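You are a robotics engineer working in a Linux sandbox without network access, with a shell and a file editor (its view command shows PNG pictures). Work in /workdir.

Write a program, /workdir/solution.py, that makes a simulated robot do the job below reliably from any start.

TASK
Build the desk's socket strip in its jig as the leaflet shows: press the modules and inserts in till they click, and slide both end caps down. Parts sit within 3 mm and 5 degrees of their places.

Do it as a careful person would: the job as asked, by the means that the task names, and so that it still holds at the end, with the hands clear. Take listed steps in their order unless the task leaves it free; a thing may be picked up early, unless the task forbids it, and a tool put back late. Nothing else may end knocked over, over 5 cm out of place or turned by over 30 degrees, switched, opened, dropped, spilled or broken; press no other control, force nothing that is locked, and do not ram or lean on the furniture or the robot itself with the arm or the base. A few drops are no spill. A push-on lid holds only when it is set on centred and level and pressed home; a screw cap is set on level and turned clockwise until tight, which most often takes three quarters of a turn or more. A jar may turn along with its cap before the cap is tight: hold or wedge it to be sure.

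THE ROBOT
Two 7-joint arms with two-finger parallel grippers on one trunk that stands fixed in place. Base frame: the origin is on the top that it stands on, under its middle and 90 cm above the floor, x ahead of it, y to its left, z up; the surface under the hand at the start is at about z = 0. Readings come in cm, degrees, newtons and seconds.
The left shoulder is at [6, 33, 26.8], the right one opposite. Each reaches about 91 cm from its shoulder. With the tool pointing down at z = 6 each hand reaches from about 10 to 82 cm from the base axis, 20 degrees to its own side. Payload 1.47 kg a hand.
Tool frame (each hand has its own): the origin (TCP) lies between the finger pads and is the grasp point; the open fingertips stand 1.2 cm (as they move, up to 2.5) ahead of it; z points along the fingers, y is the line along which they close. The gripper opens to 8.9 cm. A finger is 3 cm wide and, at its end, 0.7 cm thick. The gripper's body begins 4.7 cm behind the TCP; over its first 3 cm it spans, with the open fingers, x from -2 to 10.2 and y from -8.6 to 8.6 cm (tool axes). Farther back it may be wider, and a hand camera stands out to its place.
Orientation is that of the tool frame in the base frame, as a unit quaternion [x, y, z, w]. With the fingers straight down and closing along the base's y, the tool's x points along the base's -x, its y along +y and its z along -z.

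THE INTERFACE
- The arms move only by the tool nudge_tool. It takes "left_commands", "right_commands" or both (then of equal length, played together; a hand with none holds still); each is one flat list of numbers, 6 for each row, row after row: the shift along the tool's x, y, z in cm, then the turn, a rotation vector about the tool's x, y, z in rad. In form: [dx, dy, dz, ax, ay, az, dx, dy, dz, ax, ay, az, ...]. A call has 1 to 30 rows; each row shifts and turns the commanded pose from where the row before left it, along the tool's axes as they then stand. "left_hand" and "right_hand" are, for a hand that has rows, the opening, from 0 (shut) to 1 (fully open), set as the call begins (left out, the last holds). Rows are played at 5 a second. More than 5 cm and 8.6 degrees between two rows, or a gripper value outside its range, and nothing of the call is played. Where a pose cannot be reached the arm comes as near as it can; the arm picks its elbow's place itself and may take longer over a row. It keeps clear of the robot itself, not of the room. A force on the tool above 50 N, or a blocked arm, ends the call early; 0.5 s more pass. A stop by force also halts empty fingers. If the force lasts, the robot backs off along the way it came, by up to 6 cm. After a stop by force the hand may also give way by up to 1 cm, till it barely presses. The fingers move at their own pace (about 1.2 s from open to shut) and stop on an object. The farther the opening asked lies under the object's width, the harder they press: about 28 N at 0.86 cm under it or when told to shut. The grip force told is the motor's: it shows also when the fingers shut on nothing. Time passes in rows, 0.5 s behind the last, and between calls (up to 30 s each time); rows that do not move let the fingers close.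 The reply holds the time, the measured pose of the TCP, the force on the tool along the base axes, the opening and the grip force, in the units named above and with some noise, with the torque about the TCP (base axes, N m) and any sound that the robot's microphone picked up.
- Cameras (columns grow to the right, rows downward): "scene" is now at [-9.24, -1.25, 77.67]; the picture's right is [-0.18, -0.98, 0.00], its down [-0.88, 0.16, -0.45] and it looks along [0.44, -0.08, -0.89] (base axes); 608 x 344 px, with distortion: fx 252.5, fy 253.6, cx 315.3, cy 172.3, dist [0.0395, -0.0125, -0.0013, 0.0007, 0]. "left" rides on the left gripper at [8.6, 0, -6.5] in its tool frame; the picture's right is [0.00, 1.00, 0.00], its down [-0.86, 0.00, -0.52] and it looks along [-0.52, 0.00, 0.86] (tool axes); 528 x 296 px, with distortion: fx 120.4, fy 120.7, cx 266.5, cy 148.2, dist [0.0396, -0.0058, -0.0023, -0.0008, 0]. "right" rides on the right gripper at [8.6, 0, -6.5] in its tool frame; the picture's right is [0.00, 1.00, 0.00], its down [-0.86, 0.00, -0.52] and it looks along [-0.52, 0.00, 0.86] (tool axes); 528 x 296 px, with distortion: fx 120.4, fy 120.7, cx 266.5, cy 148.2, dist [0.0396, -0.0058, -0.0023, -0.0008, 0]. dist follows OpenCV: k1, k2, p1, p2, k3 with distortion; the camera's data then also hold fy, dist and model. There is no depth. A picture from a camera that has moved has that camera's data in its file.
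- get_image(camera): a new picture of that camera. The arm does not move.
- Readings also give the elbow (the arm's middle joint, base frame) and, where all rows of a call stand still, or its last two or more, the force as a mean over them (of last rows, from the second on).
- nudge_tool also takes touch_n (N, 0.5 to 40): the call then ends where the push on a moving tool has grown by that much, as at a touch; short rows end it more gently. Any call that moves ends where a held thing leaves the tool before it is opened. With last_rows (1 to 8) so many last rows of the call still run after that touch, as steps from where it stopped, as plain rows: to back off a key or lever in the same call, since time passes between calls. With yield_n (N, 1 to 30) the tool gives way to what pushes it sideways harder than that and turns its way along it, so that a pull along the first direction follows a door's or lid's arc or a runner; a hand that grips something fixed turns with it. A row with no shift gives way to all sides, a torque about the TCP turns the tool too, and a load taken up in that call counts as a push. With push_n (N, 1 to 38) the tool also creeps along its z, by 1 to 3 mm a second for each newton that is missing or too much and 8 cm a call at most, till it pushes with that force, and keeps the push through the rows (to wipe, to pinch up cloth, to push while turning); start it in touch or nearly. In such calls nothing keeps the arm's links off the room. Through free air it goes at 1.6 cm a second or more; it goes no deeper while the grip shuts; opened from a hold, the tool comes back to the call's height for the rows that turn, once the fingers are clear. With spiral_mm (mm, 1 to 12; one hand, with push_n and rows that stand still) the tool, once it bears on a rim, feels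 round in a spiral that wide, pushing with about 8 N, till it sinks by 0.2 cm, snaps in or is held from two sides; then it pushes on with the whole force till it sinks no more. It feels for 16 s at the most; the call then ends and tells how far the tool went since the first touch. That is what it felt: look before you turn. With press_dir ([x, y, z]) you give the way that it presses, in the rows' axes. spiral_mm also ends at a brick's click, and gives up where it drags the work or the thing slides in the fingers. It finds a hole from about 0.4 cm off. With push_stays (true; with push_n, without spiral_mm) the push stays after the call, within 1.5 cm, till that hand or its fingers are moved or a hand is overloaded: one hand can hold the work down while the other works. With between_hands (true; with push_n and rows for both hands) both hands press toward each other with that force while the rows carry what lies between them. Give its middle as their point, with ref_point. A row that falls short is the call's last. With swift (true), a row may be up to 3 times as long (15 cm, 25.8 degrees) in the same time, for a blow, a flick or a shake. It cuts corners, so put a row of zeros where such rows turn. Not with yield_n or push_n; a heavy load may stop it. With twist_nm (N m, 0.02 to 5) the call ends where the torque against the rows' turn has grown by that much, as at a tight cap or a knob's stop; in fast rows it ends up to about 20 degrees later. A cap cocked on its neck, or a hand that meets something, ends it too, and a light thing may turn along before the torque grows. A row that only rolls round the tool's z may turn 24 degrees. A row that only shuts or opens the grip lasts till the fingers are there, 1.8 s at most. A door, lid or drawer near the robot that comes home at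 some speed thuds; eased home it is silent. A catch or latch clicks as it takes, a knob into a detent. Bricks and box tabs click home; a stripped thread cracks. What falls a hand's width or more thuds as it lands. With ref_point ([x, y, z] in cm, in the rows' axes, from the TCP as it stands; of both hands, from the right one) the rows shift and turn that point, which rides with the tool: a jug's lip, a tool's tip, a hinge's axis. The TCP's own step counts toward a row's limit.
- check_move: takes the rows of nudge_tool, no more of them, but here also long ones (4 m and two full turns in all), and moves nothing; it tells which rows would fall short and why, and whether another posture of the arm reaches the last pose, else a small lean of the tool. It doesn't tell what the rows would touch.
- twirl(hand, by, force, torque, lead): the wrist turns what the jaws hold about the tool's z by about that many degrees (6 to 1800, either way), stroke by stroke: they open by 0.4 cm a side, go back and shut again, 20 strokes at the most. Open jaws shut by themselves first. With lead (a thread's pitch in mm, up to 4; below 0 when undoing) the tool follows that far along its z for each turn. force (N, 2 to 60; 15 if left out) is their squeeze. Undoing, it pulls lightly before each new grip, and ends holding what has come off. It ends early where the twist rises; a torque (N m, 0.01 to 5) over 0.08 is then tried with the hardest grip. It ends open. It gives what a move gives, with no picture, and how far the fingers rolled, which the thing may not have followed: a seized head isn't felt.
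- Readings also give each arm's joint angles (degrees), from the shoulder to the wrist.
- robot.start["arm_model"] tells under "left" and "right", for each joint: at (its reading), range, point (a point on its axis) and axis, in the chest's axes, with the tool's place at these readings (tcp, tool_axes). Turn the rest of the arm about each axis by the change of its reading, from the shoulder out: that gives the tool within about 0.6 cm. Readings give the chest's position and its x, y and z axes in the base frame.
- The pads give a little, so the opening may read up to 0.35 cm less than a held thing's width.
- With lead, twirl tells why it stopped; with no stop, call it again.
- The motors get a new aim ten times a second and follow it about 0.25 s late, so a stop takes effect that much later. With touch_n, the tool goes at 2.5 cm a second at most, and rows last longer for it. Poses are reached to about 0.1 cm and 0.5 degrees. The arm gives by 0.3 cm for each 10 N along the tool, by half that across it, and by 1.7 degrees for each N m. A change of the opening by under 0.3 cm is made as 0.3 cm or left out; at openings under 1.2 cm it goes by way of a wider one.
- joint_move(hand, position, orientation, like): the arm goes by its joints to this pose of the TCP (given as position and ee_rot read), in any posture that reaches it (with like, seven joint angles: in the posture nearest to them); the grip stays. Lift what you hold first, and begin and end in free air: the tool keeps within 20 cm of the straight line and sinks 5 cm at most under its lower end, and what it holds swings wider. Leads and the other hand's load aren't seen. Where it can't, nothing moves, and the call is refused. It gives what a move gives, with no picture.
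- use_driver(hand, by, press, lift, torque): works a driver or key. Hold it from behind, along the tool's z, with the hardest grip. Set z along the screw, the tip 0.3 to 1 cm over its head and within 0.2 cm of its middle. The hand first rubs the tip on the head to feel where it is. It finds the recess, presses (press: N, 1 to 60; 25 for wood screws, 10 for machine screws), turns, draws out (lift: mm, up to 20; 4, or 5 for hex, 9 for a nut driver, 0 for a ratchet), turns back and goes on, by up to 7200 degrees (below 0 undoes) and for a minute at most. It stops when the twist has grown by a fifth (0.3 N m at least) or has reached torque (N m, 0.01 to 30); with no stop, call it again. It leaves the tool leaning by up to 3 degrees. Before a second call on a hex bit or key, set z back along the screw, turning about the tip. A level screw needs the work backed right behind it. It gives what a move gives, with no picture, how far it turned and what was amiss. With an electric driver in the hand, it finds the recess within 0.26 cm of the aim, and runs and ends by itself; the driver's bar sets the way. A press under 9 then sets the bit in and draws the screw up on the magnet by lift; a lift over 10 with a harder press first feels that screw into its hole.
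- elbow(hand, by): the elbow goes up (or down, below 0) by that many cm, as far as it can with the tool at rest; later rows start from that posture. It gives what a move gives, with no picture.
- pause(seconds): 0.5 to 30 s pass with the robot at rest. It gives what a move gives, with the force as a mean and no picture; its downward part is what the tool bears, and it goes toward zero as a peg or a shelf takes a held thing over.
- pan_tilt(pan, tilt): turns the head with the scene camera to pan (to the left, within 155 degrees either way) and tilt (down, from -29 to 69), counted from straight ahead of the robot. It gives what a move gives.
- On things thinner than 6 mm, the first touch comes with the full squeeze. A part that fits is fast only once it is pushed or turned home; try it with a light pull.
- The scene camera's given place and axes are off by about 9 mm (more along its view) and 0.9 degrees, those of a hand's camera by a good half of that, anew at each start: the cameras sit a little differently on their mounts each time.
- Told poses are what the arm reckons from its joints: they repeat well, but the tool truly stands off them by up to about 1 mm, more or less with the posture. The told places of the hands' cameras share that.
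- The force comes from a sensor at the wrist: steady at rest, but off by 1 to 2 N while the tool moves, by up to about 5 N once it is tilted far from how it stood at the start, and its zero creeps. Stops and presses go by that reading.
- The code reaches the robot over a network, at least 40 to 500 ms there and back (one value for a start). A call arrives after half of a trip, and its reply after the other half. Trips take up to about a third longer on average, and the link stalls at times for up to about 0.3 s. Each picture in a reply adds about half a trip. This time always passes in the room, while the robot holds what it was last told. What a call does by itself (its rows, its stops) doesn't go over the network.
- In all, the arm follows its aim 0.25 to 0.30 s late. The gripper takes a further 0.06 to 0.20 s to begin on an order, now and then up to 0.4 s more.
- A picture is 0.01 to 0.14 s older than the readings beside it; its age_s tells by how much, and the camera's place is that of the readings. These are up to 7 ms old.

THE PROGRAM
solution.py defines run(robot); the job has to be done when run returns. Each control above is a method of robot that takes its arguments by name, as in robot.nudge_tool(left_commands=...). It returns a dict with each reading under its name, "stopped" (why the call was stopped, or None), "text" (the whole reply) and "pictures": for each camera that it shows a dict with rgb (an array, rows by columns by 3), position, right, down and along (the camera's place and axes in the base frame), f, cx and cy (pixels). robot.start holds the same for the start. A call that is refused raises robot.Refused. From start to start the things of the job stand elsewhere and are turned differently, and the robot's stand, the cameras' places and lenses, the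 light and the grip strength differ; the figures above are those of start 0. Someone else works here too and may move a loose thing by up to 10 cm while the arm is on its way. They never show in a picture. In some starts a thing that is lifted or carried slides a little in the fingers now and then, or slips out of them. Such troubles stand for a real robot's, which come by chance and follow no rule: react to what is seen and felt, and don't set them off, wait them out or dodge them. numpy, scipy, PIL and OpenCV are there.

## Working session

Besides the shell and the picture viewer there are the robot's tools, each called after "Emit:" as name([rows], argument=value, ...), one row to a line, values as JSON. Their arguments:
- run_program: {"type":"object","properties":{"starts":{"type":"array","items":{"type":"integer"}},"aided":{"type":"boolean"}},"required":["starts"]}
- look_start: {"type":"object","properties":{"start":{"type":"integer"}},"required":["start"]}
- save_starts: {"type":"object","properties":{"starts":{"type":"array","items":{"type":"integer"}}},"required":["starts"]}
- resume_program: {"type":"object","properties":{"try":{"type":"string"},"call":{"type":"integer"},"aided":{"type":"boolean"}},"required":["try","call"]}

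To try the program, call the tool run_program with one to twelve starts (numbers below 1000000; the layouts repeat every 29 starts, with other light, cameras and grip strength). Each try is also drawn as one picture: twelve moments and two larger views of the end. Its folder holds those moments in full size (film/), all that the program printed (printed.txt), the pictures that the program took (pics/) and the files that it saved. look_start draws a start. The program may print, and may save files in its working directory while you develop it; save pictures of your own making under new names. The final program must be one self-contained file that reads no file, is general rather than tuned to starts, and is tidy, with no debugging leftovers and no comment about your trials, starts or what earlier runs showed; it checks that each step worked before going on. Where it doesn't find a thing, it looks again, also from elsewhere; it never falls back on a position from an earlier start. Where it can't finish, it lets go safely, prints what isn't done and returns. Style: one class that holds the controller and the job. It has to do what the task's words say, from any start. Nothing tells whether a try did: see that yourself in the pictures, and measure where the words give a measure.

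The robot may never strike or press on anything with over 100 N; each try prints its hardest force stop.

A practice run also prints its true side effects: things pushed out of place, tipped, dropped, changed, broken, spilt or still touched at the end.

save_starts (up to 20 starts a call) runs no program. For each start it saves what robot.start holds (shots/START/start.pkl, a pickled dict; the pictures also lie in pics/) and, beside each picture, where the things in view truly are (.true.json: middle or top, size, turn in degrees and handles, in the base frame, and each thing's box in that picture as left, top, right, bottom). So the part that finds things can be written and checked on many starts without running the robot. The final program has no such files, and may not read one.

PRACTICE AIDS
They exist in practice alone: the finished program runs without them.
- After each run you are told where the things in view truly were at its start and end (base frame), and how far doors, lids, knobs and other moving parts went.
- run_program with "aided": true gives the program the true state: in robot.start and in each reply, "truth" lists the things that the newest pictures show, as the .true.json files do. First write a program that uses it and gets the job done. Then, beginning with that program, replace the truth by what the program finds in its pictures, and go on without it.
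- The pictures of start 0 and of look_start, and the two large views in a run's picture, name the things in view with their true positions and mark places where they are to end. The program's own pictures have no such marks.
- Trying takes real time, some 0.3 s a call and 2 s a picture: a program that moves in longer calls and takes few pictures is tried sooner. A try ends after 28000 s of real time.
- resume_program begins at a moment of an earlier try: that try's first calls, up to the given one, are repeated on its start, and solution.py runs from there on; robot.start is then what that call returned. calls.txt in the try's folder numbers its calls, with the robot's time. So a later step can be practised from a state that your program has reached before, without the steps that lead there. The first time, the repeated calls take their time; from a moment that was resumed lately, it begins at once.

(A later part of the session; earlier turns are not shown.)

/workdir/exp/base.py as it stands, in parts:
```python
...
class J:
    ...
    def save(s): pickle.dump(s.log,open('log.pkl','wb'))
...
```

View /tmp/end1025.png

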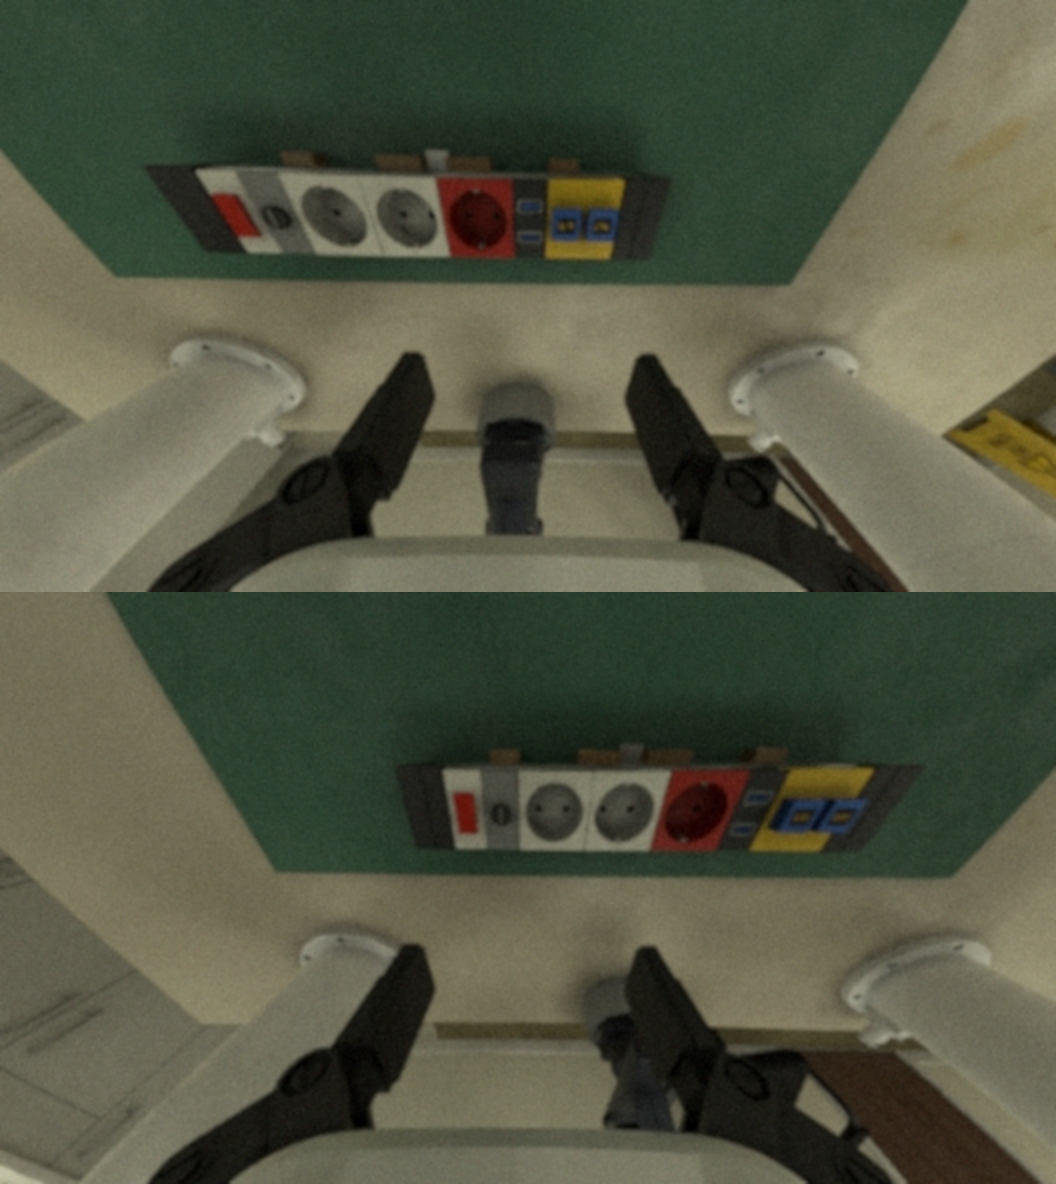

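Emit:
run_program(starts=[1030,1031,1032,1034,1036,1037,1038,1039])

```text
start 1030: the program ran to its end; ended at 692 s after 400 calls; force stops 0; side effects: none; picture: runs/020_start1030/film.png
truly, at the start (base frame, cm): channel end cap middle [27.1, 8.9, 3.1], turned -10.0 degrees; channel end cap middle [22.1, -31.4, 3.1], turned 151.0 degrees; switch module middle [45.3, -28.0, 3.1], turned 9.0 degrees; fuse module middle [39.6, -9.2, 3.1], turned 15.0 degrees; white mains module middle [46.7, 0.0, 2.9], turned -178.0 degrees; white mains module middle [35.3, -23.6, 2.9], turned -73.0 degrees; red mains module middle [35.1, 8.5, 2.9], turned 11.0 degrees; charging module middle [44.7, 9.4, 2.9], turned -170.0 degrees; network module middle [46.8, -37.3, 2.9], turned -164.0 degrees; network insert middle [35.0, 1.6, 2.0], turned 76.0 degrees; network insert middle [46.0, -19.4, 2.0], turned -171.0 degrees; green assembly board middle [33.5, -10.0, 1.1], turned -90.0 degrees; socket strip channel middle [26.5, -10.0, 2.6], turned -90.0 degrees; socket strip leaflet middle [62.5, -8.1, 13.3], turned -88.0 degrees; spray bottle trigger middle [66.8, 25.1, 22.5], turned to -0.0 degrees (shut 0.0, open 20.0); spray bottle middle [66.4, 28.8, 13.5], turned 96.0 degrees
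truly, at the end (base frame, cm): channel end cap middle [26.6, 3.8, 3.1], turned 90.0 degrees; channel end cap middle [26.5, -23.8, 3.1], turned -90.0 degrees; switch module middle [26.6, 1.2, 3.5], turned -90.0 degrees; fuse module middle [26.6, -1.0, 3.5], turned -90.0 degrees; white mains module middle [26.6, -4.4, 3.3], turned 90.0 degrees; white mains module middle [26.6, -8.9, 3.3], turned -90.0 degrees; red mains module middle [26.6, -13.4, 3.3], turned -90.0 degrees; charging module middle [26.6, -16.8, 3.3], turned 90.0 degrees; network module middle [26.6, -20.1, 3.3], turned -89.0 degrees; network insert middle [26.6, -21.2, 5.1], turned 91.0 degrees; network insert middle [26.5, -19.0, 5.1], turned -89.0 degrees
truly, parts that move: spray bottle trigger turns from 0 (shut) to 20 (open) degrees: -0 at the start, -0 to -0 on the way, -0 at the end; left desk cable flap turns from 0 (shut) to 105 (open) degrees: -0 at the start, -0 to -0 on the way, -0 at the end
The socket strip is built.

start 1031: the program ran to its end; ended at 692 s after 433 calls; force stops 0; side effects: none; picture: runs/020_start1031/film.png
truly, at the start (base frame, cm): channel end cap middle [22.7, -32.2, 3.1], turned -123.0 degrees; switch module middle [37.3, -27.2, 3.1], turned -55.0 degrees; fuse module middle [40.1, -9.3, 3.1], turned -111.0 degrees; white mains module middle [44.3, 4.0, 2.9], turned 83.0 degrees; white mains module middle [35.3, -19.3, 2.9], turned 2.0 degrees; red mains module middle [39.2, 14.1, 2.9], turned 17.0 degrees; charging module middle [47.4, -10.0, 2.9], turned 23.0 degrees; network module middle [22.6, -42.1, 2.7], turned -180.0 degrees; network insert middle [39.1, 8.5, 2.0], turned -101.0 degrees; network insert middle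 [48.4, -16.0, 1.2], turned 6.0 degrees; socket strip leaflet middle [62.2, -9.5, 13.3], turned -90.0 degrees; green assembly board middle [33.5, -10.0, 1.1], turned -90.0 degrees; socket strip channel middle [26.5, -10.0, 2.6], turned -90.0 degrees; spray bottle middle [69.9, 20.4, 13.5], turned 109.0 degrees; blue microfibre cloth middle [60.9, -60.0, 0.9], its own corners [[67.8, -50.8, 0.3], [66.8, -53.4, 2.5], [66.9, -53.8, 2.8], [67.8, -50.9, 0.1]], 14% lying open
truly, at the end (base frame, cm): channel end cap middle [26.6, 3.8, 3.1], turned 90.0 degrees; channel end cap middle [26.5, -23.8, 3.1], turned -90.0 degrees; switch module middle [26.6, 1.3, 3.5], turned -90.0 degrees; fuse module middle [26.6, -1.0, 3.5], turned -90.0 degrees; white mains module middle [26.5, -8.9, 3.3], turned 90.0 degrees; white mains module middle [26.5, -4.4, 3.3], turned -90.0 degrees; red mains module middle [26.5, -13.4, 3.3], turned -90.0 degrees; charging module middle [26.5, -16.7, 3.3], turned 90.0 degrees; network module middle [26.5, -20.1, 3.3], turned -90.0 degrees; network insert middle [26.5, -21.2, 5.1], turned 91.0 degrees; network insert middle [26.5, -19.0, 5.1], turned 90.0 degrees
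truly, parts that move: left desk cable flap turns from 0 (shut) to 105 (open) degrees: -0 at the start, -0 to -0 on the way, -0 at the end
The socket strip is built.

start 1032: the program ran to its end; ended at 704 s after 455 calls; force stops 0; side effects: none; picture: runs/020_start1032/film.png
truly, at the start (base frame, cm): channel end cap middle [15.2, 21.6, 1.3], turned 2.0 degrees; channel end cap middle [44.6, -28.4, 3.1], turned 55.0 degrees; switch module middle [40.6, -17.8, 3.1], turned -102.0 degrees; fuse module middle [43.9, 6.4, 3.1], turned 110.0 degrees; white mains module middle [36.5, 15.3, 2.9], turned -7.0 degrees; white mains module middle [35.0, -7.3, 2.9], turned 69.0 degrees; red mains module middle [46.2, 18.3, 2.9], turned -64.0 degrees; charging module middle [44.0, -1.0, 2.9], turned -171.0 degrees; network module middle [18.5, -18.3, 2.7], turned 41.0 degrees; network insert middle [37.8, 10.0, 2.0], turned 138.0 degrees; network insert middle [41.2, -13.6, 2.0], turned 31.0 degrees; socket strip leaflet middle [62.3, -8.5, 13.3], turned -94.0 degrees; spray bottle trigger middle [64.8, 30.2, 22.5], turned to -0.0 degrees (shut 0.0, open 20.0); green assembly board middle [33.5, 0.0, 1.1], turned -90.0 degrees; socket strip channel middle [26.5, 0.0, 2.6], turned -90.0 degrees; spray bottle middle [65.2, 33.9, 13.5], turned 84.0 degrees
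truly, at the end (base frame, cm): channel end cap middle [26.5, -13.8, 3.1], turned -90.0 degrees; switch module middle [26.5, 11.3, 3.5], turned -90.0 degrees; fuse module middle [26.5, 9.0, 3.5], turned 89.0 degrees; white mains module middle [26.5, 5.6, 3.3], turned -90.0 degrees; white mains module middle [26.5, 1.1, 3.3], turned 90.0 degrees; red mains module middle [26.5, -3.4, 3.3], turned -90.0 degrees; charging module middle [26.5, -6.7, 3.3], turned 90.0 degrees; network module middle [26.5, -10.1, 3.3], turned 90.0 degrees; network insert middle [26.5, -11.2, 5.1], turned 90.0 degrees; network insert middle [26.5, -9.0, 5.1], turned 90.0 degrees; sponge middle [43.0, 46.0, 1.6]
truly, parts that move: spray bottle trigger turns from 0 (shut) to 20 (open) degrees: -0 at the start, -0 to -0 on the way, -0 at the end; left desk cable flap turns from 0 (shut) to 105 (open) degrees: -0 at the start, -0 to -0 on the way, -0 at the end
The socket strip is built.

start 1034: the program ran to its end; ended at 969 s after 595 calls; force stops 0; side effects: none; picture: runs/020_start1034/film.png
truly, at the start (base frame, cm): channel end cap middle [21.6, 25.4, 3.1], turned 37.0 degrees; channel end cap middle [17.3, -29.0, 3.1], turned 20.0 degrees; switch module middle [28.6, -9.5, 3.1], turned -17.0 degrees; fuse module middle [31.4, 6.7, 3.1], turned -124.0 degrees; white mains module middle [31.3, 13.9, 2.9], turned -38.0 degrees; white mains module middle [24.3, -18.4, 2.9], turned 80.0 degrees; red mains module middle [36.9, 24.5, 2.9], turned -5.0 degrees; charging module middle [44.6, 24.1, 1.1], turned 180.0 degrees; network module middle [34.7, -24.6, 2.9], turned 139.0 degrees; network insert middle [45.3, 7.4, 0.9], turned -101.0 degrees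; network insert middle [41.8, -12.1, 2.0], turned 140.0 degrees; spray bottle trigger middle [61.0, 32.5, 22.5], turned to -0.0 degrees (shut 0.0, open 20.0); socket strip leaflet middle [58.4, 0.8, 13.3], turned -92.0 degrees; spray bottle middle [60.9, 36.1, 13.5], turned 91.0 degrees; green assembly board middle [28.5, 0.0, 1.1], turned -90.0 degrees; socket strip channel middle [21.5, 0.0, 2.6], turned -90.0 degrees
truly, at the end (base frame, cm): channel end cap middle [21.5, 13.8, 3.1], turned 90.0 degrees; channel end cap middle [21.6, -13.8, 3.1], turned -90.0 degrees; switch module middle [21.5, 11.2, 3.5], turned -90.0 degrees; fuse module middle [21.5, 9.0, 3.5], turned -90.0 degrees; white mains module middle [21.5, 5.6, 3.3], turned -90.0 degrees; white mains module middle [21.5, 1.1, 3.3], turned 90.0 degrees; red mains module middle [21.5, -3.4, 3.3], turned -90.0 degrees; charging module middle [21.5, -6.8, 3.3], turned -89.0 degrees; network module middle [21.6, -10.1, 3.3], turned 91.0 degrees; network insert middle [21.6, -11.2, 5.1], turned -88.0 degrees; network insert middle [21.5, -9.0, 5.1], turned 91.0 degrees; sponge middle [38.0, 46.0, 1.6]
truly, parts that move: spray bottle trigger turns from 0 (shut) to 20 (open) degrees: -0 at the start, -0 to -0 on the way, -0 at the end; left desk cable flap turns from 0 (shut) to 105 (open) degrees: -0 at the start, -0 to -0 on the way, -0 at the end
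The socket strip is built.

start 1036: the program ran to its end; ended at 666 s after 465 calls; force stops 0; side effects: none; picture: runs/020_start1036/film.png
truly, at the start (base frame, cm): channel end cap middle [23.6, 19.2, 3.1], turned 3.0 degrees; channel end cap middle [21.5, -25.2, 3.1], turned 15.0 degrees; switch module middle [38.4, -5.8, 3.1], turned -76.0 degrees; fuse module middle [40.8, 3.5, 3.1], turned -163.0 degrees; white mains module middle [40.0, 10.5, 2.9], turned -90.0 degrees; white mains module middle [43.5, -15.2, 2.9], turned -4.0 degrees; red mains module middle [32.6, 19.6, 2.9], turned -26.0 degrees; charging module middle [49.6, 12.2, 1.4], turned -178.0 degrees; network module middle [41.2, -37.1, 2.7], turned -147.0 degrees; network insert middle [45.0, 2.0, 2.0], turned 53.0 degrees; network insert middle [33.6, -11.5, 2.0], turned -146.0 degrees; green assembly board middle [33.5, -5.0, 1.1], turned -90.0 degrees; socket strip leaflet middle [62.0, -5.0, 13.3], turned -88.0 degrees; socket strip channel middle [26.5, -5.0, 2.6], turned -90.0 degrees; spray bottle trigger middle [67.0, 26.0, 22.5], turned to -0.0 degrees (shut 0.0, open 20.0); spray bottle middle [67.7, 29.6, 13.5], turned 78.0 degrees
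truly, at the end (base frame, cm): channel end cap middle [26.5, 8.7, 3.1], turned 90.0 degrees; channel end cap middle [26.5, -18.8, 3.1], turned -90.0 degrees; switch module middle [26.5, 6.2, 3.5], turned -90.0 degrees; fuse module middle [26.5, 4.0, 3.5], turned -90.0 degrees; white mains module middle [26.5, 0.6, 3.3], turned -90.0 degrees; white mains module middle [26.5, -3.9, 3.3], turned 90.0 degrees; red mains module middle [26.5, -8.4, 3.3], turned -90.0 degrees; charging module middle [26.5, -11.8, 3.3], turned -90.0 degrees; network module middle [26.6, -15.2, 3.3], turned -90.0 degrees; network insert middle [26.6, -16.3, 5.1], turned 91.0 degrees; network insert middle [26.6, -14.1, 5.1], turned -90.0 degrees; sponge middle [43.0, 41.0, 1.6]
truly, parts that move: spray bottle trigger turns from 0 (shut) to 20 (open) degrees: -0 at the start, -0 to -0 on the way, -0 at the end; left desk cable flap turns from 0 (shut) to 105 (open) degrees: -0 at the start, -0 to -0 on the way, -0 at the end
The socket strip is built.

start 1037: the program ran to its end; ended at 826 s after 490 calls; force stops 0; side effects: none; picture: runs/020_start1037/film.png
truly, at the start (base frame, cm): channel end cap middle [22.5, 22.8, 2.8], turned 178.0 degrees; channel end cap middle [40.6, -39.4, 3.1], turned -167.0 degrees; switch module middle [29.5, -27.0, 3.1], turned -90.0 degrees; fuse module middle [30.9, 0.0, 3.1], turned 8.0 degrees; white mains module middle [38.7, 8.5, 2.9], turned -127.0 degrees; white mains module middle [34.8, -21.5, 2.9], turned -93.0 degrees; red mains module middle [31.5, 14.0, 2.9], turned -90.0 degrees; charging module middle [32.3, -10.8, 2.9], turned -98.0 degrees; network module middle [20.7, -34.6, 2.9], turned 115.0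 degrees; network insert middle [25.0, 14.3, 2.0], turned 108.0 degrees; network insert middle [45.0, -26.6, 0.8], turned 160.0 degrees; socket strip leaflet middle [58.0, -8.7, 13.3], turned -95.0 degrees; spray bottle trigger middle [66.6, 18.0, 22.5], turned to -0.0 degrees (shut 0.0, open 20.0); spray bottle middle [64.5, 21.0, 13.5], turned 124.0 degrees; green assembly board middle [28.5, -10.0, 1.1], turned -90.0 degrees; socket strip channel middle [21.5, -10.0, 2.6], turned -90.0 degrees
truly, at the end (base frame, cm): channel end cap middle [21.5, 3.7, 3.1], turned 90.0 degrees; channel end cap middle [21.5, -23.9, 3.1], turned -90.0 degrees; switch module middle [21.5, 1.2, 3.5], turned -90.0 degrees; fuse module middle [21.5, -1.1, 3.5], turned -90.0 degrees; white mains module middle [21.5, -4.4, 3.3], turned -90.0 degrees; white mains module middle [21.5, -8.9, 3.3], turned -90.0 degrees; red mains module middle [21.5, -13.4, 3.3], turned -90.0 degrees; charging module middle [21.5, -16.8, 3.3], turned 90.0 degrees; network module middle [21.6, -20.2, 3.3], turned -90.0 degrees; network insert middle [21.6, -19.1, 5.1], turned -90.0 degrees; network insert middle [21.6, -21.3, 5.1], turned -90.0 degrees; sponge middle [38.0, 36.0, 1.6]
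truly, parts that move: spray bottle trigger turns from 0 (shut) to 20 (open) degrees: -0 at the start, -0 to -0 on the way, -0 at the end; left desk cable flap turns from 0 (shut) to 105 (open) degrees: -0 at the start, -0 to -0 on the way, -0 at the end
The socket strip is built.

start 1038: the program ran to its end; ended at 1034 s after 552 calls; force stops 0; side effects: none; picture: runs/020_start1038/film.png
truly, at the start (base frame, cm): channel end cap middle [22.7, 20.6, 3.1], turned -92.0 degrees; channel end cap middle [38.2, -31.2, 3.1], turned -32.0 degrees; switch module middle [37.0, -21.0, 3.1], turned 85.0 degrees; fuse module middle [36.2, 0.2, 3.1], turned 5.0 degrees; white mains module middle [36.7, 9.0, 2.9], turned 115.0 degrees; white mains module middle [35.4, -12.6, 2.9], turned -154.0 degrees; red mains module middle [46.1, 11.0, 2.9], turned -143.0 degrees; charging module middle [45.9, -8.2, 2.9], turned 11.0 degrees; network module middle [45.6, -24.3, 2.9], turned -110.0 degrees; network insert middle [44.0, 19.0, 2.0], turned -90.0 degrees; network insert middle [49.8, -16.9, 0.8], turned -161.0 degrees; socket strip channel middle [26.5, -5.0, 2.6], turned -90.0 degrees; green assembly board middle [33.5, -5.0, 1.1], turned -90.0 degrees; socket strip leaflet middle [61.5, -2.0, 13.3], turned -89.0 degrees; spray bottle trigger middle [72.5, 26.2, 22.5], turned to -0.0 degrees (shut 0.0, open 20.0)
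truly, at the end (base frame, cm): channel end cap middle [26.5, 8.8, 3.1], turned 90.0 degrees; channel end cap middle [26.4, -18.7, 3.1], turned -90.0 degrees; switch module middle [26.5, 6.3, 3.5], turned 90.0 degrees; fuse module middle [26.5, 4.0, 3.5], turned -90.0 degrees; white mains module middle [26.5, 0.7, 3.3], turned 90.0 degrees; white mains module middle [26.5, -3.8, 3.3], turned 90.0 degrees; red mains module middle [26.5, -8.3, 3.3], turned 90.0 degrees; charging module middle [26.5, -11.7, 3.3], turned 91.0 degrees; network module middle [26.5, -15.1, 3.3], turned -90.0 degrees; network insert middle [26.5, -14.0, 5.1], turned -90.0 degrees; network insert middle [26.5, -16.2, 5.1], turned -91.0 degrees; sponge middle [43.0, 41.0, 1.6]
truly, parts that move: spray bottle trigger turns from 0 (shut) to 20 (open) degrees: -0 at the start, -0 to -0 on the way, -0 at the end; left desk cable flap turns from 0 (shut) to 105 (open) degrees: -0 at the start, -0 to -0 on the way, -0 at the end
The socket strip is built.

start 1039: the program ran to its end; ended at 740 s after 467 calls; force stops 0; side effects: none; picture: runs/020_start1039/film.png
truly, at the start (base frame, cm): channel end cap middle [23.7, 33.3, 3.1], turned -59.0 degrees; channel end cap middle [32.9, -27.8, 2.8], turned -146.0 degrees; switch module middle [33.2, -0.5, 3.1], turned -179.0 degrees; fuse module middle [36.7, 13.0, 3.1], turned -20.0 degrees; white mains module middle [38.9, 22.0, 2.9], turned 43.0 degrees; white mains module middle [45.4, 1.7, 2.9], turned 71.0 degrees; red mains module middle [36.5, 29.0, 2.9], turned -90.0 degrees; charging module middle [37.6, 5.9, 2.9], turned 14.0 degrees; network module middle [24.9, -18.2, 2.9], turned 145.0 degrees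; network insert middle [45.3, 17.9, 2.0], turned -121.0 degrees; network insert middle [49.9, -9.3, 0.9], turned 89.0 degrees; socket strip leaflet middle [61.4, 4.3, 13.3], turned -90.0 degrees; spray bottle trigger middle [67.6, 32.0, 22.5], turned to -0.0 degrees (shut 0.0, open 20.0); green assembly board middle [33.5, 5.0, 1.1], turned -90.0 degrees; socket strip channel middle [26.5, 5.0, 2.6], turned -90.0 degrees; sponge middle [43.0, 51.0, 1.6]
truly, at the end (base frame, cm): channel end cap middle [26.5, 18.7, 3.1], turned 90.0 degrees; channel end cap middle [26.5, -8.8, 3.1], turned -89.0 degrees; switch module middle [26.5, 16.2, 3.5], turned 90.0 degrees; fuse module middle [26.5, 14.0, 3.5], turned 91.0 degrees; white mains module middle [26.5, 10.6, 3.3], turned 90.0 degrees; white mains module middle [26.5, 6.1, 3.3], turned 90.0 degrees; red mains module middle [26.5, 1.6, 3.3], turned -89.0 degrees; charging module middle [26.5, -1.8, 3.3], turned -90.0 degrees; network module middle [26.6, -5.2, 3.3], turned 91.0 degrees; network insert middle [26.5, -4.1, 5.1], turned -89.0 degrees; network insert middle [26.6, -6.3, 5.1], turned 91.0 degrees; sponge middle [43.0, 51.0, 1.6]
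truly, parts that move: spray bottle trigger turns from 0 (shut) to 20 (open) degrees: -0 at the start, -0 to -0 on the way, -0 at the end; left desk cable flap turns from 0 (shut) to 105 (open) degrees: -0 at the start, -0 to -0 on the way, -0 at the end
The socket strip is built.
```

```bash
cd /workdir && python3 -c "
from PIL import Image
import glob
fs=sorted(glob.glob('runs/020_start1032/pics/*.png'))[-2:]
print(fs)
a=[Image.open(f) for f in fs]
W,H=a[0].size
o=Image.new('RGB',(W*2,H*4))
for i,im in enumerate(a):
    o.paste(im.resize((W*2,H*2),Image.LANCZOS),(0,i*H*2))
o.save('/tmp/end1032.png')
"; cat $(ls runs/020_start1038/pics/*.json | tail -1) | head -c 900; echo; for d in runs/018_* runs/019_* runs/020_*; do echo -n "$(basename $d):$(ls $d/pics/*.png | wc -l) "; done; echo; grep -n "^class \|    def \|^def " solution.py
```

```text
['runs/020_start1032/pics/501_right.png', 'runs/020_start1032/pics/503_right.png']
{"position": [30.4, 2.06, 21.42], "right": [-0.0011, -1.0, -0.0014], "down": [-0.8544, 0.0002, 0.5196], "along": [-0.5196, 0.0018, -0.8544], "f": 120.4, "cx": 266.5, "cy": 148.2, "fy": 120.7, "dist": [0.0396, -0.0058, -0.0023, -0.0008, 0], "model": "radial", "age_s": 0.038}
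018_start1015:107 018_start1017:119 018_start1018:137 018_start1020:116 018_start1023:105 018_start1028:119 018_start1033:105 018_start1035:117 018_start1040:111 018_start1041:94 018_start1042:95 018_start1043:94 019_start1016:99 019_start1019:94 019_start1021:107 019_start1022:94 019_start1024:102 019_start1025:123 019_start1026:92 019_start1027:111 019_start1029:102 020_start1030:95 020_start1031:107 020_start1032:115 020_start1034:147 020_start1036:117 020_start1037:116 020_start1038:140 020_start1039:115 
24:def rigid(position=(0, 0, 0), rotvec=(0, 0, 0)):
35:def turn(axis, degrees):
39:def frame(position, x, y, z):
43:def place(pose):
47:def rotvec(pose):
51:def carry(pose, points):
58:def stepped(pose, step, pivot):
63:def apart(a, b):
68:def unit(vectors):
72:def lean(axis):
77:def bearing(vector):
81:def wrap(degrees):
85:def lattice(*ticks):
89:def downward(position, heading):
120:def colours_of(rgb):
128:def paint_costs(colours):
136:def block(half_x, half_y, bottom, top, paint, x=0, y=0, edges="all"):
142:def mark(half_x, half_y, paint, x=0, y=0, round_=False):
148:def bounds(blocks):
152:def box_edges(low, high, top_only):
163:def make_shape(blocks, marks=(), rounding=0):
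176:def joined(shape, other, pose):
186:def module(half_x, paint, knobs=(), marks=()):
191:def channel():
192:    def wall(half_x, half_y, x, y):
233:def slot(kind, along, top=1., entry=3.2, ways=(0, 180), press=20, fingers=3.2, clicks=True):
260:def make_part(kind, pose):
264:def middle(thing):
268:def is_perched(part):
273:def distance(things, points, limit=10.):
287:def overlap(part, others):
294:def cast(shape, poses, eyes, rays):
319:def render(things, eyes, rays):
342:def fingertip(opening):
347:def finger_points(opening):
361:def hand_points(opening):
366:def head_pinches(part, axes):
374:def corner_pinches(part):
382:def chain(arm, joints):
392:def solve(arm, goals):
417:def leeway(arm, tools):
426:def outline(opening, load=None):
433:def hand_gap(things, tools, opening, load=None):
440:def wrist_gap(things, arm, joints):
451:def project(view, points):
464:def sample(image, pixels, mode=cv2.INTER_LINEAR):
471:def edge_misses(thing, others, view, reach):
505:def sensitivity(points, slope, pivot):
510:def robust_step(rows, miss, weight, reach, stiffness, start=0):
522:def fit_edges(thing, others, views, freedom, reaches=(3, 2, 2), firmness=1):
541:def probe(view, targets, others):
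552:def evidence(centre, radius, others, views, count):
565:def judge(shape, poses, seen):
574:def pattern(view, pairs):
581:def best_views(views, point, count):
589:class StripBuilder:
592:    def __init__(self, robot):
607:    def make_arm(self, name, side):
620:    def tool(self, arm):
624:    def joints(self, arm):
627:    def opening(self, arm):
630:    def things(self, but=None):
634:    def obstacles(self, but=None):
638:    def to_do(self):
643:    def snap(self, arm):
655:    def correct(arm, view):
668:    def find_board(self, views):
685:    def measure_tint(self, arm, views):
697:    def calibrate(self, arm, views):
723:    def find_leaflet(self, views):
727:        def plane(back, yaw, slant):
730:        def agreement(guess):
741:        def cost(guess):
749:    def ground(self, points):
754:    def rested(self, shape, poses):
759:    def refine(self, part, views):
768:    def guess_resting(self, kinds, centre, seen):
788:    def guess_fallen(self, kinds, centre, seen):
808:    def identify(self, centre, kinds, views, guesser):
827:    def occupancy(views, points):
838:    def missing(self):
841:    def detect(self, views):
874:    def detect_fallen(self, views, kind):
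898:    def forget(self, part):
904:    def has_gone(part, views, others):
913:    def review(self, views):
918:    def find_slot(self, view, in_hand):
925:    def memorise_load(self, arm):
938:    def follow_load(self, arm, view):
959:    def nudge(self, arm, rows, **options):
966:    def glide(self, arm, goal, stride=2., **options):
976:    def check_reach(self, arm, goal):
984:    def set_fingers(self, arm, opening):
988:    def travel_height(self):
991:    def raised(self, tools, opening, load=None, way=Z):
996:    def lift(self, arm, extra=0):
1001:    def way_is_free(self, arm, postures):
1011:    def swing(self, arm, goal, posture):
1024:    def travel(self, arm, goal):
1026:        def higher(pose, by):
1049:    def park(self, arm):
1056:    def make_room_for(self, arm):
1061:    def avoid(self, arm, tool, penalty=6):
1065:    def effort(self, arm, tools):
1078:    def viewpoint(self, arm, eye, target):
1087:    def look(self, arm, sights):
1100:    def survey(self, arm, scatter=0):
1106:    def map_desk(self):
1134:    def study(self, spot):
1148:    def take_stock(self, views):
1156:    def sweep(self, afresh):
1167:    def locate(self, step):
1169:        def awkwardness(part):
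1192:    def grasps(self, part, pinches, pitches):
1216:    def finger_room(obstacles, tools, width, extra, way):
1222:    def release_rise(load):
1227:    def can_fit(self, load, step, seat):
1233:    def plan_fit(self, part, step):
1253:    def as_load(part, grasp):
1256:    def free_spots(self, but):
1270:    def can_rest(load, rest):
1276:    def set_downs(self, arm, load, rest, but=None):
1287:    def plan_move(self, part, step):
1295:        def fits(moved):
1298:        def can_be_stood_up(moved):
1315:    def check_grip(self, arm):
1319:    def approach(self, part, grasp):
1350:    def pick(self, part, grasp):
1384:    def let_go(self, arm):
1390:    def set_down(self, arm, pose):
1398:    def insert(self, arm, step, seat):
1403:        def tool_at(rise):
1406:        def rise():
1441:    def is_in_groove(self, arm):
1448:    def press_home(self, step):
1482:    def stands_in_slot(self, part, step):
1487:    def recover(self):
1508:    def advance(self, step):
1528:    def set_done(self, steps):
1535:    def do_step(self, step):
1548:    def inspect(self):
1557:    def withdraw(self):
1567:    def build(self):
1585:def run(robot):
```

View /tmp/end1032.png

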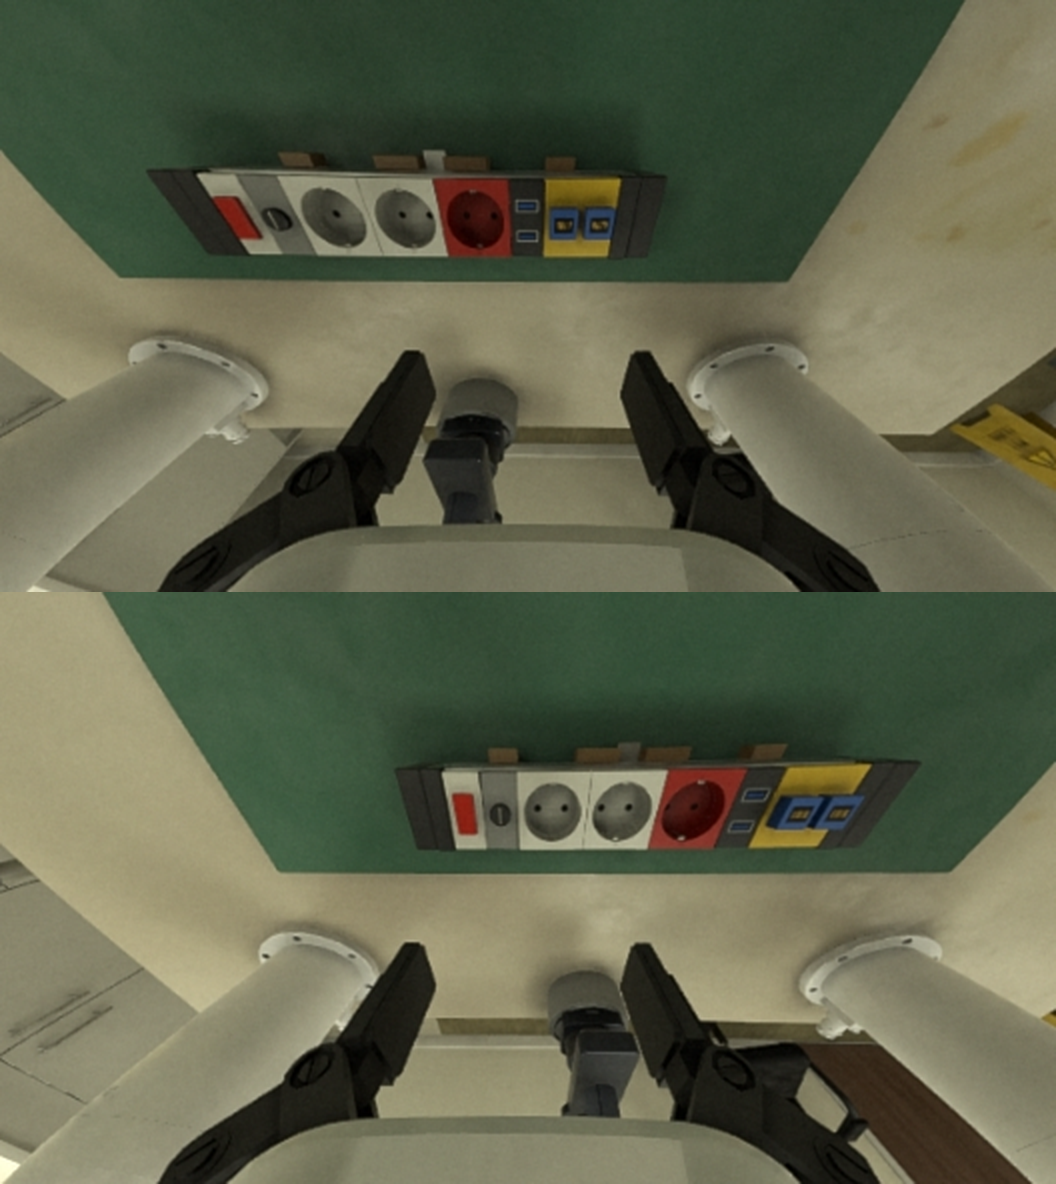

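```bash
cd /workdir && sed -n 1312,1586p solution.py
```

```text
    # ----------------------------------------------------------- handling

    def check_grip(self, arm):
        if arm.held and abs(self.opening(arm) - arm.held.width) > .3:
            raise RuntimeError(f"the {arm.held.kind} is not properly between the fingers")

    def approach(self, part, grasp):
        """Comes over a part and measures it from two places with the hand turned as for the grasp."""
        arm = grasp.arm
        self.make_room_for(arm)
        self.set_fingers(arm, max(grasp.width + WIDE, 5))
        hover = self.raised(part.pose @ grasp.hold, grasp.width, way=grasp.way)
        ahead = (middle(part) - place(hover @ arm.camera)) * (1, 1, 0)
        aside = unit(hover[:3, 1] * (1, 1, 0))
        others = rigid(np.array([ahead, .6 * ahead, 6 * aside, -6 * aside]) + Z) @ hover
        usable = (self.effort(arm, others) < 4) & (hand_gap(self.obstacles(), others, self.opening(arm)) > 1.5)
        usable &= norm(place(others) - place(hover), axis=1) > 4
        usable &= abs(solve(arm, others)[0] - solve(arm, hover)[0]).max(1) < 60
        views = []
        for tool in others[usable][:1]:
            with suppress(RuntimeError):
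                self.travel(arm, tool)
                views.append(self.snap(arm))
        self.travel(arm, hover)
        views.append(self.snap(arm))
        self.review(views[-1:])
        views, before = best_views(views, middle(part), 2), part.pose
        if views and not self.vacated:
            upright = lean(part.pose[:3, 2]) < 1
            freedom = LEVEL if len(views) > 1 else FLAT
            sharp = fit_edges(part, self.things(part), views, freedom if upright else freedom[:-1], (4, 3, 2, 2))
            if sharp < .4 or apart(before, part.pose)[0] > .7:
                self.forget(part)
        if self.vacated:
            self.avoid(arm, hover, penalty=1.5)
            raise RuntimeError("a part has been moved")

    def pick(self, part, grasp):
        arm = grasp.arm
        self.approach(part, grasp)
        goal = part.pose @ grasp.hold
        roomy = self.finger_room(self.obstacles(part), goal, grasp.width, WIDE, grasp.way)[0]
        tight = self.finger_room(self.obstacles(part), goal, grasp.width, NARROW, grasp.way)[0]
        self.check_reach(arm, goal)
        self.set_fingers(arm, grasp.width + (WIDE if roomy > min(.4, tight - .02) else NARROW))
        touched = (self.glide(arm, rigid(.5 * grasp.way) @ goal, stride=.5, touch_n=4)
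                   or self.glide(arm, goal, stride=.15, touch_n=4))
        length, angle = apart(self.tool(arm), goal)
        if length > .4 or angle > 3:
            self.avoid(arm, goal)
            if touched:
                self.forget(part)
            raise RuntimeError(f"the fingers did not get around the {part.kind}")
        if touched:
            self.glide(arm, rigid(.15 * grasp.way) @ self.tool(arm))
        self.set_fingers(arm, 0)
        self.forget(part)
        if not -.15 - grasp.slack < self.opening(arm) - grasp.width < .2:
            self.set_fingers(arm, grasp.width + NARROW)
            raise RuntimeError(f"what the fingers closed on is not as wide as the {part.kind}")

        # The pads centre the part and turn it square to them.
        pose = inv(self.tool(arm)) @ part.pose
        point, closing = carry(pose, grasp.point), pose[:3, grasp.axis] * np.sign(pose[1, grasp.axis])
        arm.held = self.as_load(part, grasp)
        arm.held.width = self.opening(arm)
        arm.held.pose = stepped(pose, np.r_[-point[1] * Y, np.cross(closing, Y)], point)
        self.memorise_load(arm)
        self.lift(arm)
        self.check_grip(arm)

    def let_go(self, arm):
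        self.vacated.append(carry(self.tool(arm), middle(arm.held)))
        self.set_fingers(arm, max(self.opening(arm), arm.held.width) + WIDE)
        arm.held = None
        self.lift(arm, extra=1.3)

    def set_down(self, arm, pose):
        """Lowers the held part till it meets the ground, and leaves it there."""
        goal = pose @ inv(arm.held.pose)
        self.travel(arm, self.raised(goal, arm.held.width, arm.held))
        if not self.glide(arm, rigid(1.2 * Z) @ goal, stride=.5, touch_n=5):
            self.glide(arm, rigid(-1.2 * Z) @ goal, stride=.08, touch_n=2.5)
        self.let_go(arm)

    def insert(self, arm, step, seat):
        """Lines the held part up over its slot, lowers it in and lets go."""
        load = arm.held
        height = -load.shape.low[2]

        def tool_at(rise):
            return rigid(rise * Z) @ self.strip.pose @ seat @ inv(load.pose)

        def rise():
            return self.tool(arm)[2, 3] - tool_at(0)[2, 3]

        self.travel(arm, self.raised(tool_at(0), load.width, load))
        for _ in range(3):
            if not self.can_fit(load, step, seat) or lean(-tool_at(0)[:3, 2]) > 32:
                raise RuntimeError(f"the {load.kind} has slid too far in the fingers")
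            self.glide(arm, tool_at(height + .9), stride=.5, touch_n=5)
            view = self.snap(arm)
            if self.follow_load(arm, view):
                self.lift(arm)
                continue
            self.find_slot(view, Record(shape=load.shape, pose=self.tool(arm) @ load.pose))
            for goal, stride in ((height + .3, .15), (step.entry + .2, .2), (self.release_rise(load), .25)):
                if self.glide(arm, tool_at(goal), stride, touch_n=4):
                    break
            if rise() > height + 1:
                raise RuntimeError(f"something is in the way of the {load.kind}")
            for _ in range(2):
                if rise() > step.entry - .7:
                    self.check_grip(arm)
                    down = -self.tool(arm)[2, :3]
                    self.nudge(arm, np.zeros((5, 6)), push_n=8, spiral_mm=3, press_dir=down.tolist())
            self.follow_load(arm, self.snap(arm))
            aside, askew = apart(self.tool(arm), tool_at(rise()))
            if rise() < step.entry - .7 and aside < .6 and askew < 10:
                spare = rise() - self.release_rise(load)
                if rise() > step.entry - 1.4 and spare > .2:
                    self.glide(arm, rigid(-spare * Z) @ self.tool(arm), stride=.2, touch_n=8)
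                if step.clicks or self.is_in_groove(arm):
                    self.let_go(arm)
                    return
            self.lift(arm)
        raise RuntimeError(f"the {load.kind} does not go into its slot")

    def is_in_groove(self, arm):
        """Whether the channel keeps the held end cap from shifting sideways."""
        start = self.tool(arm)
        caught = self.glide(arm, rigid(.6 * self.strip.pose[:3, 1]) @ start, stride=.04, touch_n=3)
        self.glide(arm, start)
        return caught

    def press_home(self, step):
        """Presses a part that stands in its slot with the fingertips till it clicks or is down."""
        top = self.strip.pose @ step.poses[0]
        along, heading = lattice([.4] if step.clicks else [.4, -.3, -1], [0, 180]).reshape(-1, 2).T
        tools = top @ downward(np.outer(along, X) + fingertip(step.fingers) * Z, heading)
        costs = np.array([self.effort(arm, tools) + 3 * arm.parked - 2 * along for arm in self.arms])
        arm = self.arms[costs.min(1).argmin()]
        turns = np.array([apart(self.tool(arm), tool)[1] for tool in tools])
        home = tools[(costs[costs.min(1).argmin()] + turns / 60).argmin()]
        self.make_room_for(arm)
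        self.set_fingers(arm, step.fingers)
        hover = rigid(.8 * Z) @ self.raised(home, step.fingers)
        length, angle = apart(self.tool(arm), hover)
        if length < 4 and angle < 30:
            self.glide(arm, hover)
        else:
            self.travel(arm, hover)
        clicks = self.clicks
        touched = self.glide(arm, rigid(-.6 * Z) @ home, stride=.3, touch_n=4)
        if not touched or self.tool(arm)[2, 3] - home[2, 3] > step.entry - .5:
            raise RuntimeError(f"the {step.kind} is not in its slot")
        for force, aside in ((7, 2), (step.press, 4), (step.press, 7), (step.press + 7, 7), (step.press + 12, 3)):
            # The arm bends sideways under the push; that is undone, and the part is kept off its neighbour's head.
            sideways = np.array(self.reading[arm.name + "_contact_force"]) * (1, 1, 0) + aside * top[:3, 0]
            rows = np.zeros((8, 6))
            rows[:2, :3] = GIVE * sideways @ self.tool(arm)[:3, :3] / 2
            self.nudge(arm, rows, push_n=force)
            proud = self.tool(arm)[2, 3] - home[2, 3]
            if abs(proud) < .2 and (self.clicks > clicks or not step.clicks):
                break
        self.lift(arm)
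        if abs(proud) > (.4 if self.clicks > clicks else .25):
            raise RuntimeError(f"the {step.kind} does not go all the way down")

    def stands_in_slot(self, part, step):
        offsets = inv(self.strip.pose @ step.poses) @ part.pose
        return ((norm(place(offsets)[:, :2], axis=1) < .3) & (place(offsets)[:, 2] < step.entry - .6)
                & (norm(rotvec(offsets), axis=1) < .12)).any()

    def recover(self):
        """Empties the hands without dropping anything and takes them up out of the way."""
        for arm in self.arms:
            if arm.held:
                self.set_fingers(arm, 0)
                if self.opening(arm) < .8:
                    self.vacated.append(place(self.tool(arm)))
                    arm.held = None
            self.lift(arm)
            if arm.held:
                arm.held.width = self.opening(arm)
                up = (self.tool(arm) @ arm.held.pose)[2, :3]
                rests = [rest for rest in RESTS[np.argsort(-RESTS[:, 2, :3] @ up)] if self.can_rest(arm.held, rest)]
                rests.append(turn(Y, 180) @ rigid(rotvec=rotvec(arm.held.pose)))
                pose = next((pose for rest in rests for pose in self.set_downs(arm, arm.held, rest)), None)
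                if pose is None:
                    raise RuntimeError("there is no room to set the part down")
                self.set_down(arm, pose)

    # ------------------------------------------------------------ the job

    def advance(self, step):
        """One move towards a step; tells whether its part is home."""
        part = self.locate(step)
        if self.stands_in_slot(part, step):
            self.forget(part)
        elif plan := self.plan_fit(part, step):
            self.pick(part, plan.grasp)
            self.insert(plan.grasp.arm, step, plan.seat)
        else:
            # The part itself is moved if it can be, else the neighbour that hems it in.
            for other in sorted(self.loose, key=lambda other: norm(middle(other) - middle(part)))[:3]:
                if plan := self.plan_move(other, step):
                    self.pick(other, plan.grasp)
                    self.set_down(plan.grasp.arm, plan.pose)
                    return False
            self.forget(part)
            raise RuntimeError(f"there is no way to take hold of the {part.kind}")
        self.press_home(step)
        return True

    def set_done(self, steps):
        """Notes which parts are home; from now on they belong to the strip's shape."""
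        self.done = steps
        self.strip.shape = CHANNEL
        for step in steps:
            self.strip.shape = joined(self.strip.shape, SHAPES[step.kind], step.poses[0])

    def do_step(self, step):
        trouble = None
        for _ in range(20):
            try:
                self.recover()
                if self.advance(step):
                    self.set_done(self.done + [step])
                    self.vacated.clear()
                    return
            except (RuntimeError, self.robot.Refused) as setback:
                trouble, self.wary = setback, True
        raise RuntimeError(f"the {step.kind} could not be fitted ({trouble})")

    def inspect(self):
        """Looks along the strip and reopens the steps whose parts are not there."""
        arm = min(self.arms, key=lambda arm: arm.parked)
        views = self.look(arm, carry(self.strip.pose, np.array([[(x, 4, 17), (x, 0, 0)] for x in (7, -7)], float)))
        parts = [make_part(step.kind, self.strip.pose @ step.poses[0]) for step in self.done]
        scene = [*self.things(self.strip), Record(shape=CHANNEL, pose=self.strip.pose), *parts]
        self.set_done([step for step, part in zip(self.done, parts)
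                       if not self.has_gone(part, views, [thing for thing in scene if thing is not part])])

    def withdraw(self):
        """Puts down whatever is still held and takes both hands clear."""
        for _ in range(3):
            with suppress(RuntimeError, self.robot.Refused):
                self.recover()
            for arm in self.arms:
                if not arm.held:
                    with suppress(RuntimeError, self.robot.Refused):
                        self.park(arm)

    def build(self):
        try:
            self.map_desk()
            for _ in range(2):
                for step in self.to_do():
                    self.do_step(step)
                self.inspect()
                if not self.to_do():
                    break
        except Exception as trouble:
            print("Stopped:", trouble)
        self.withdraw()
        if self.to_do():
            print("Not done:", ", ".join(step.kind for step in self.to_do()))
        else:
            print("The socket strip is built.")


def run(robot):
    StripBuilder(robot).build()
```

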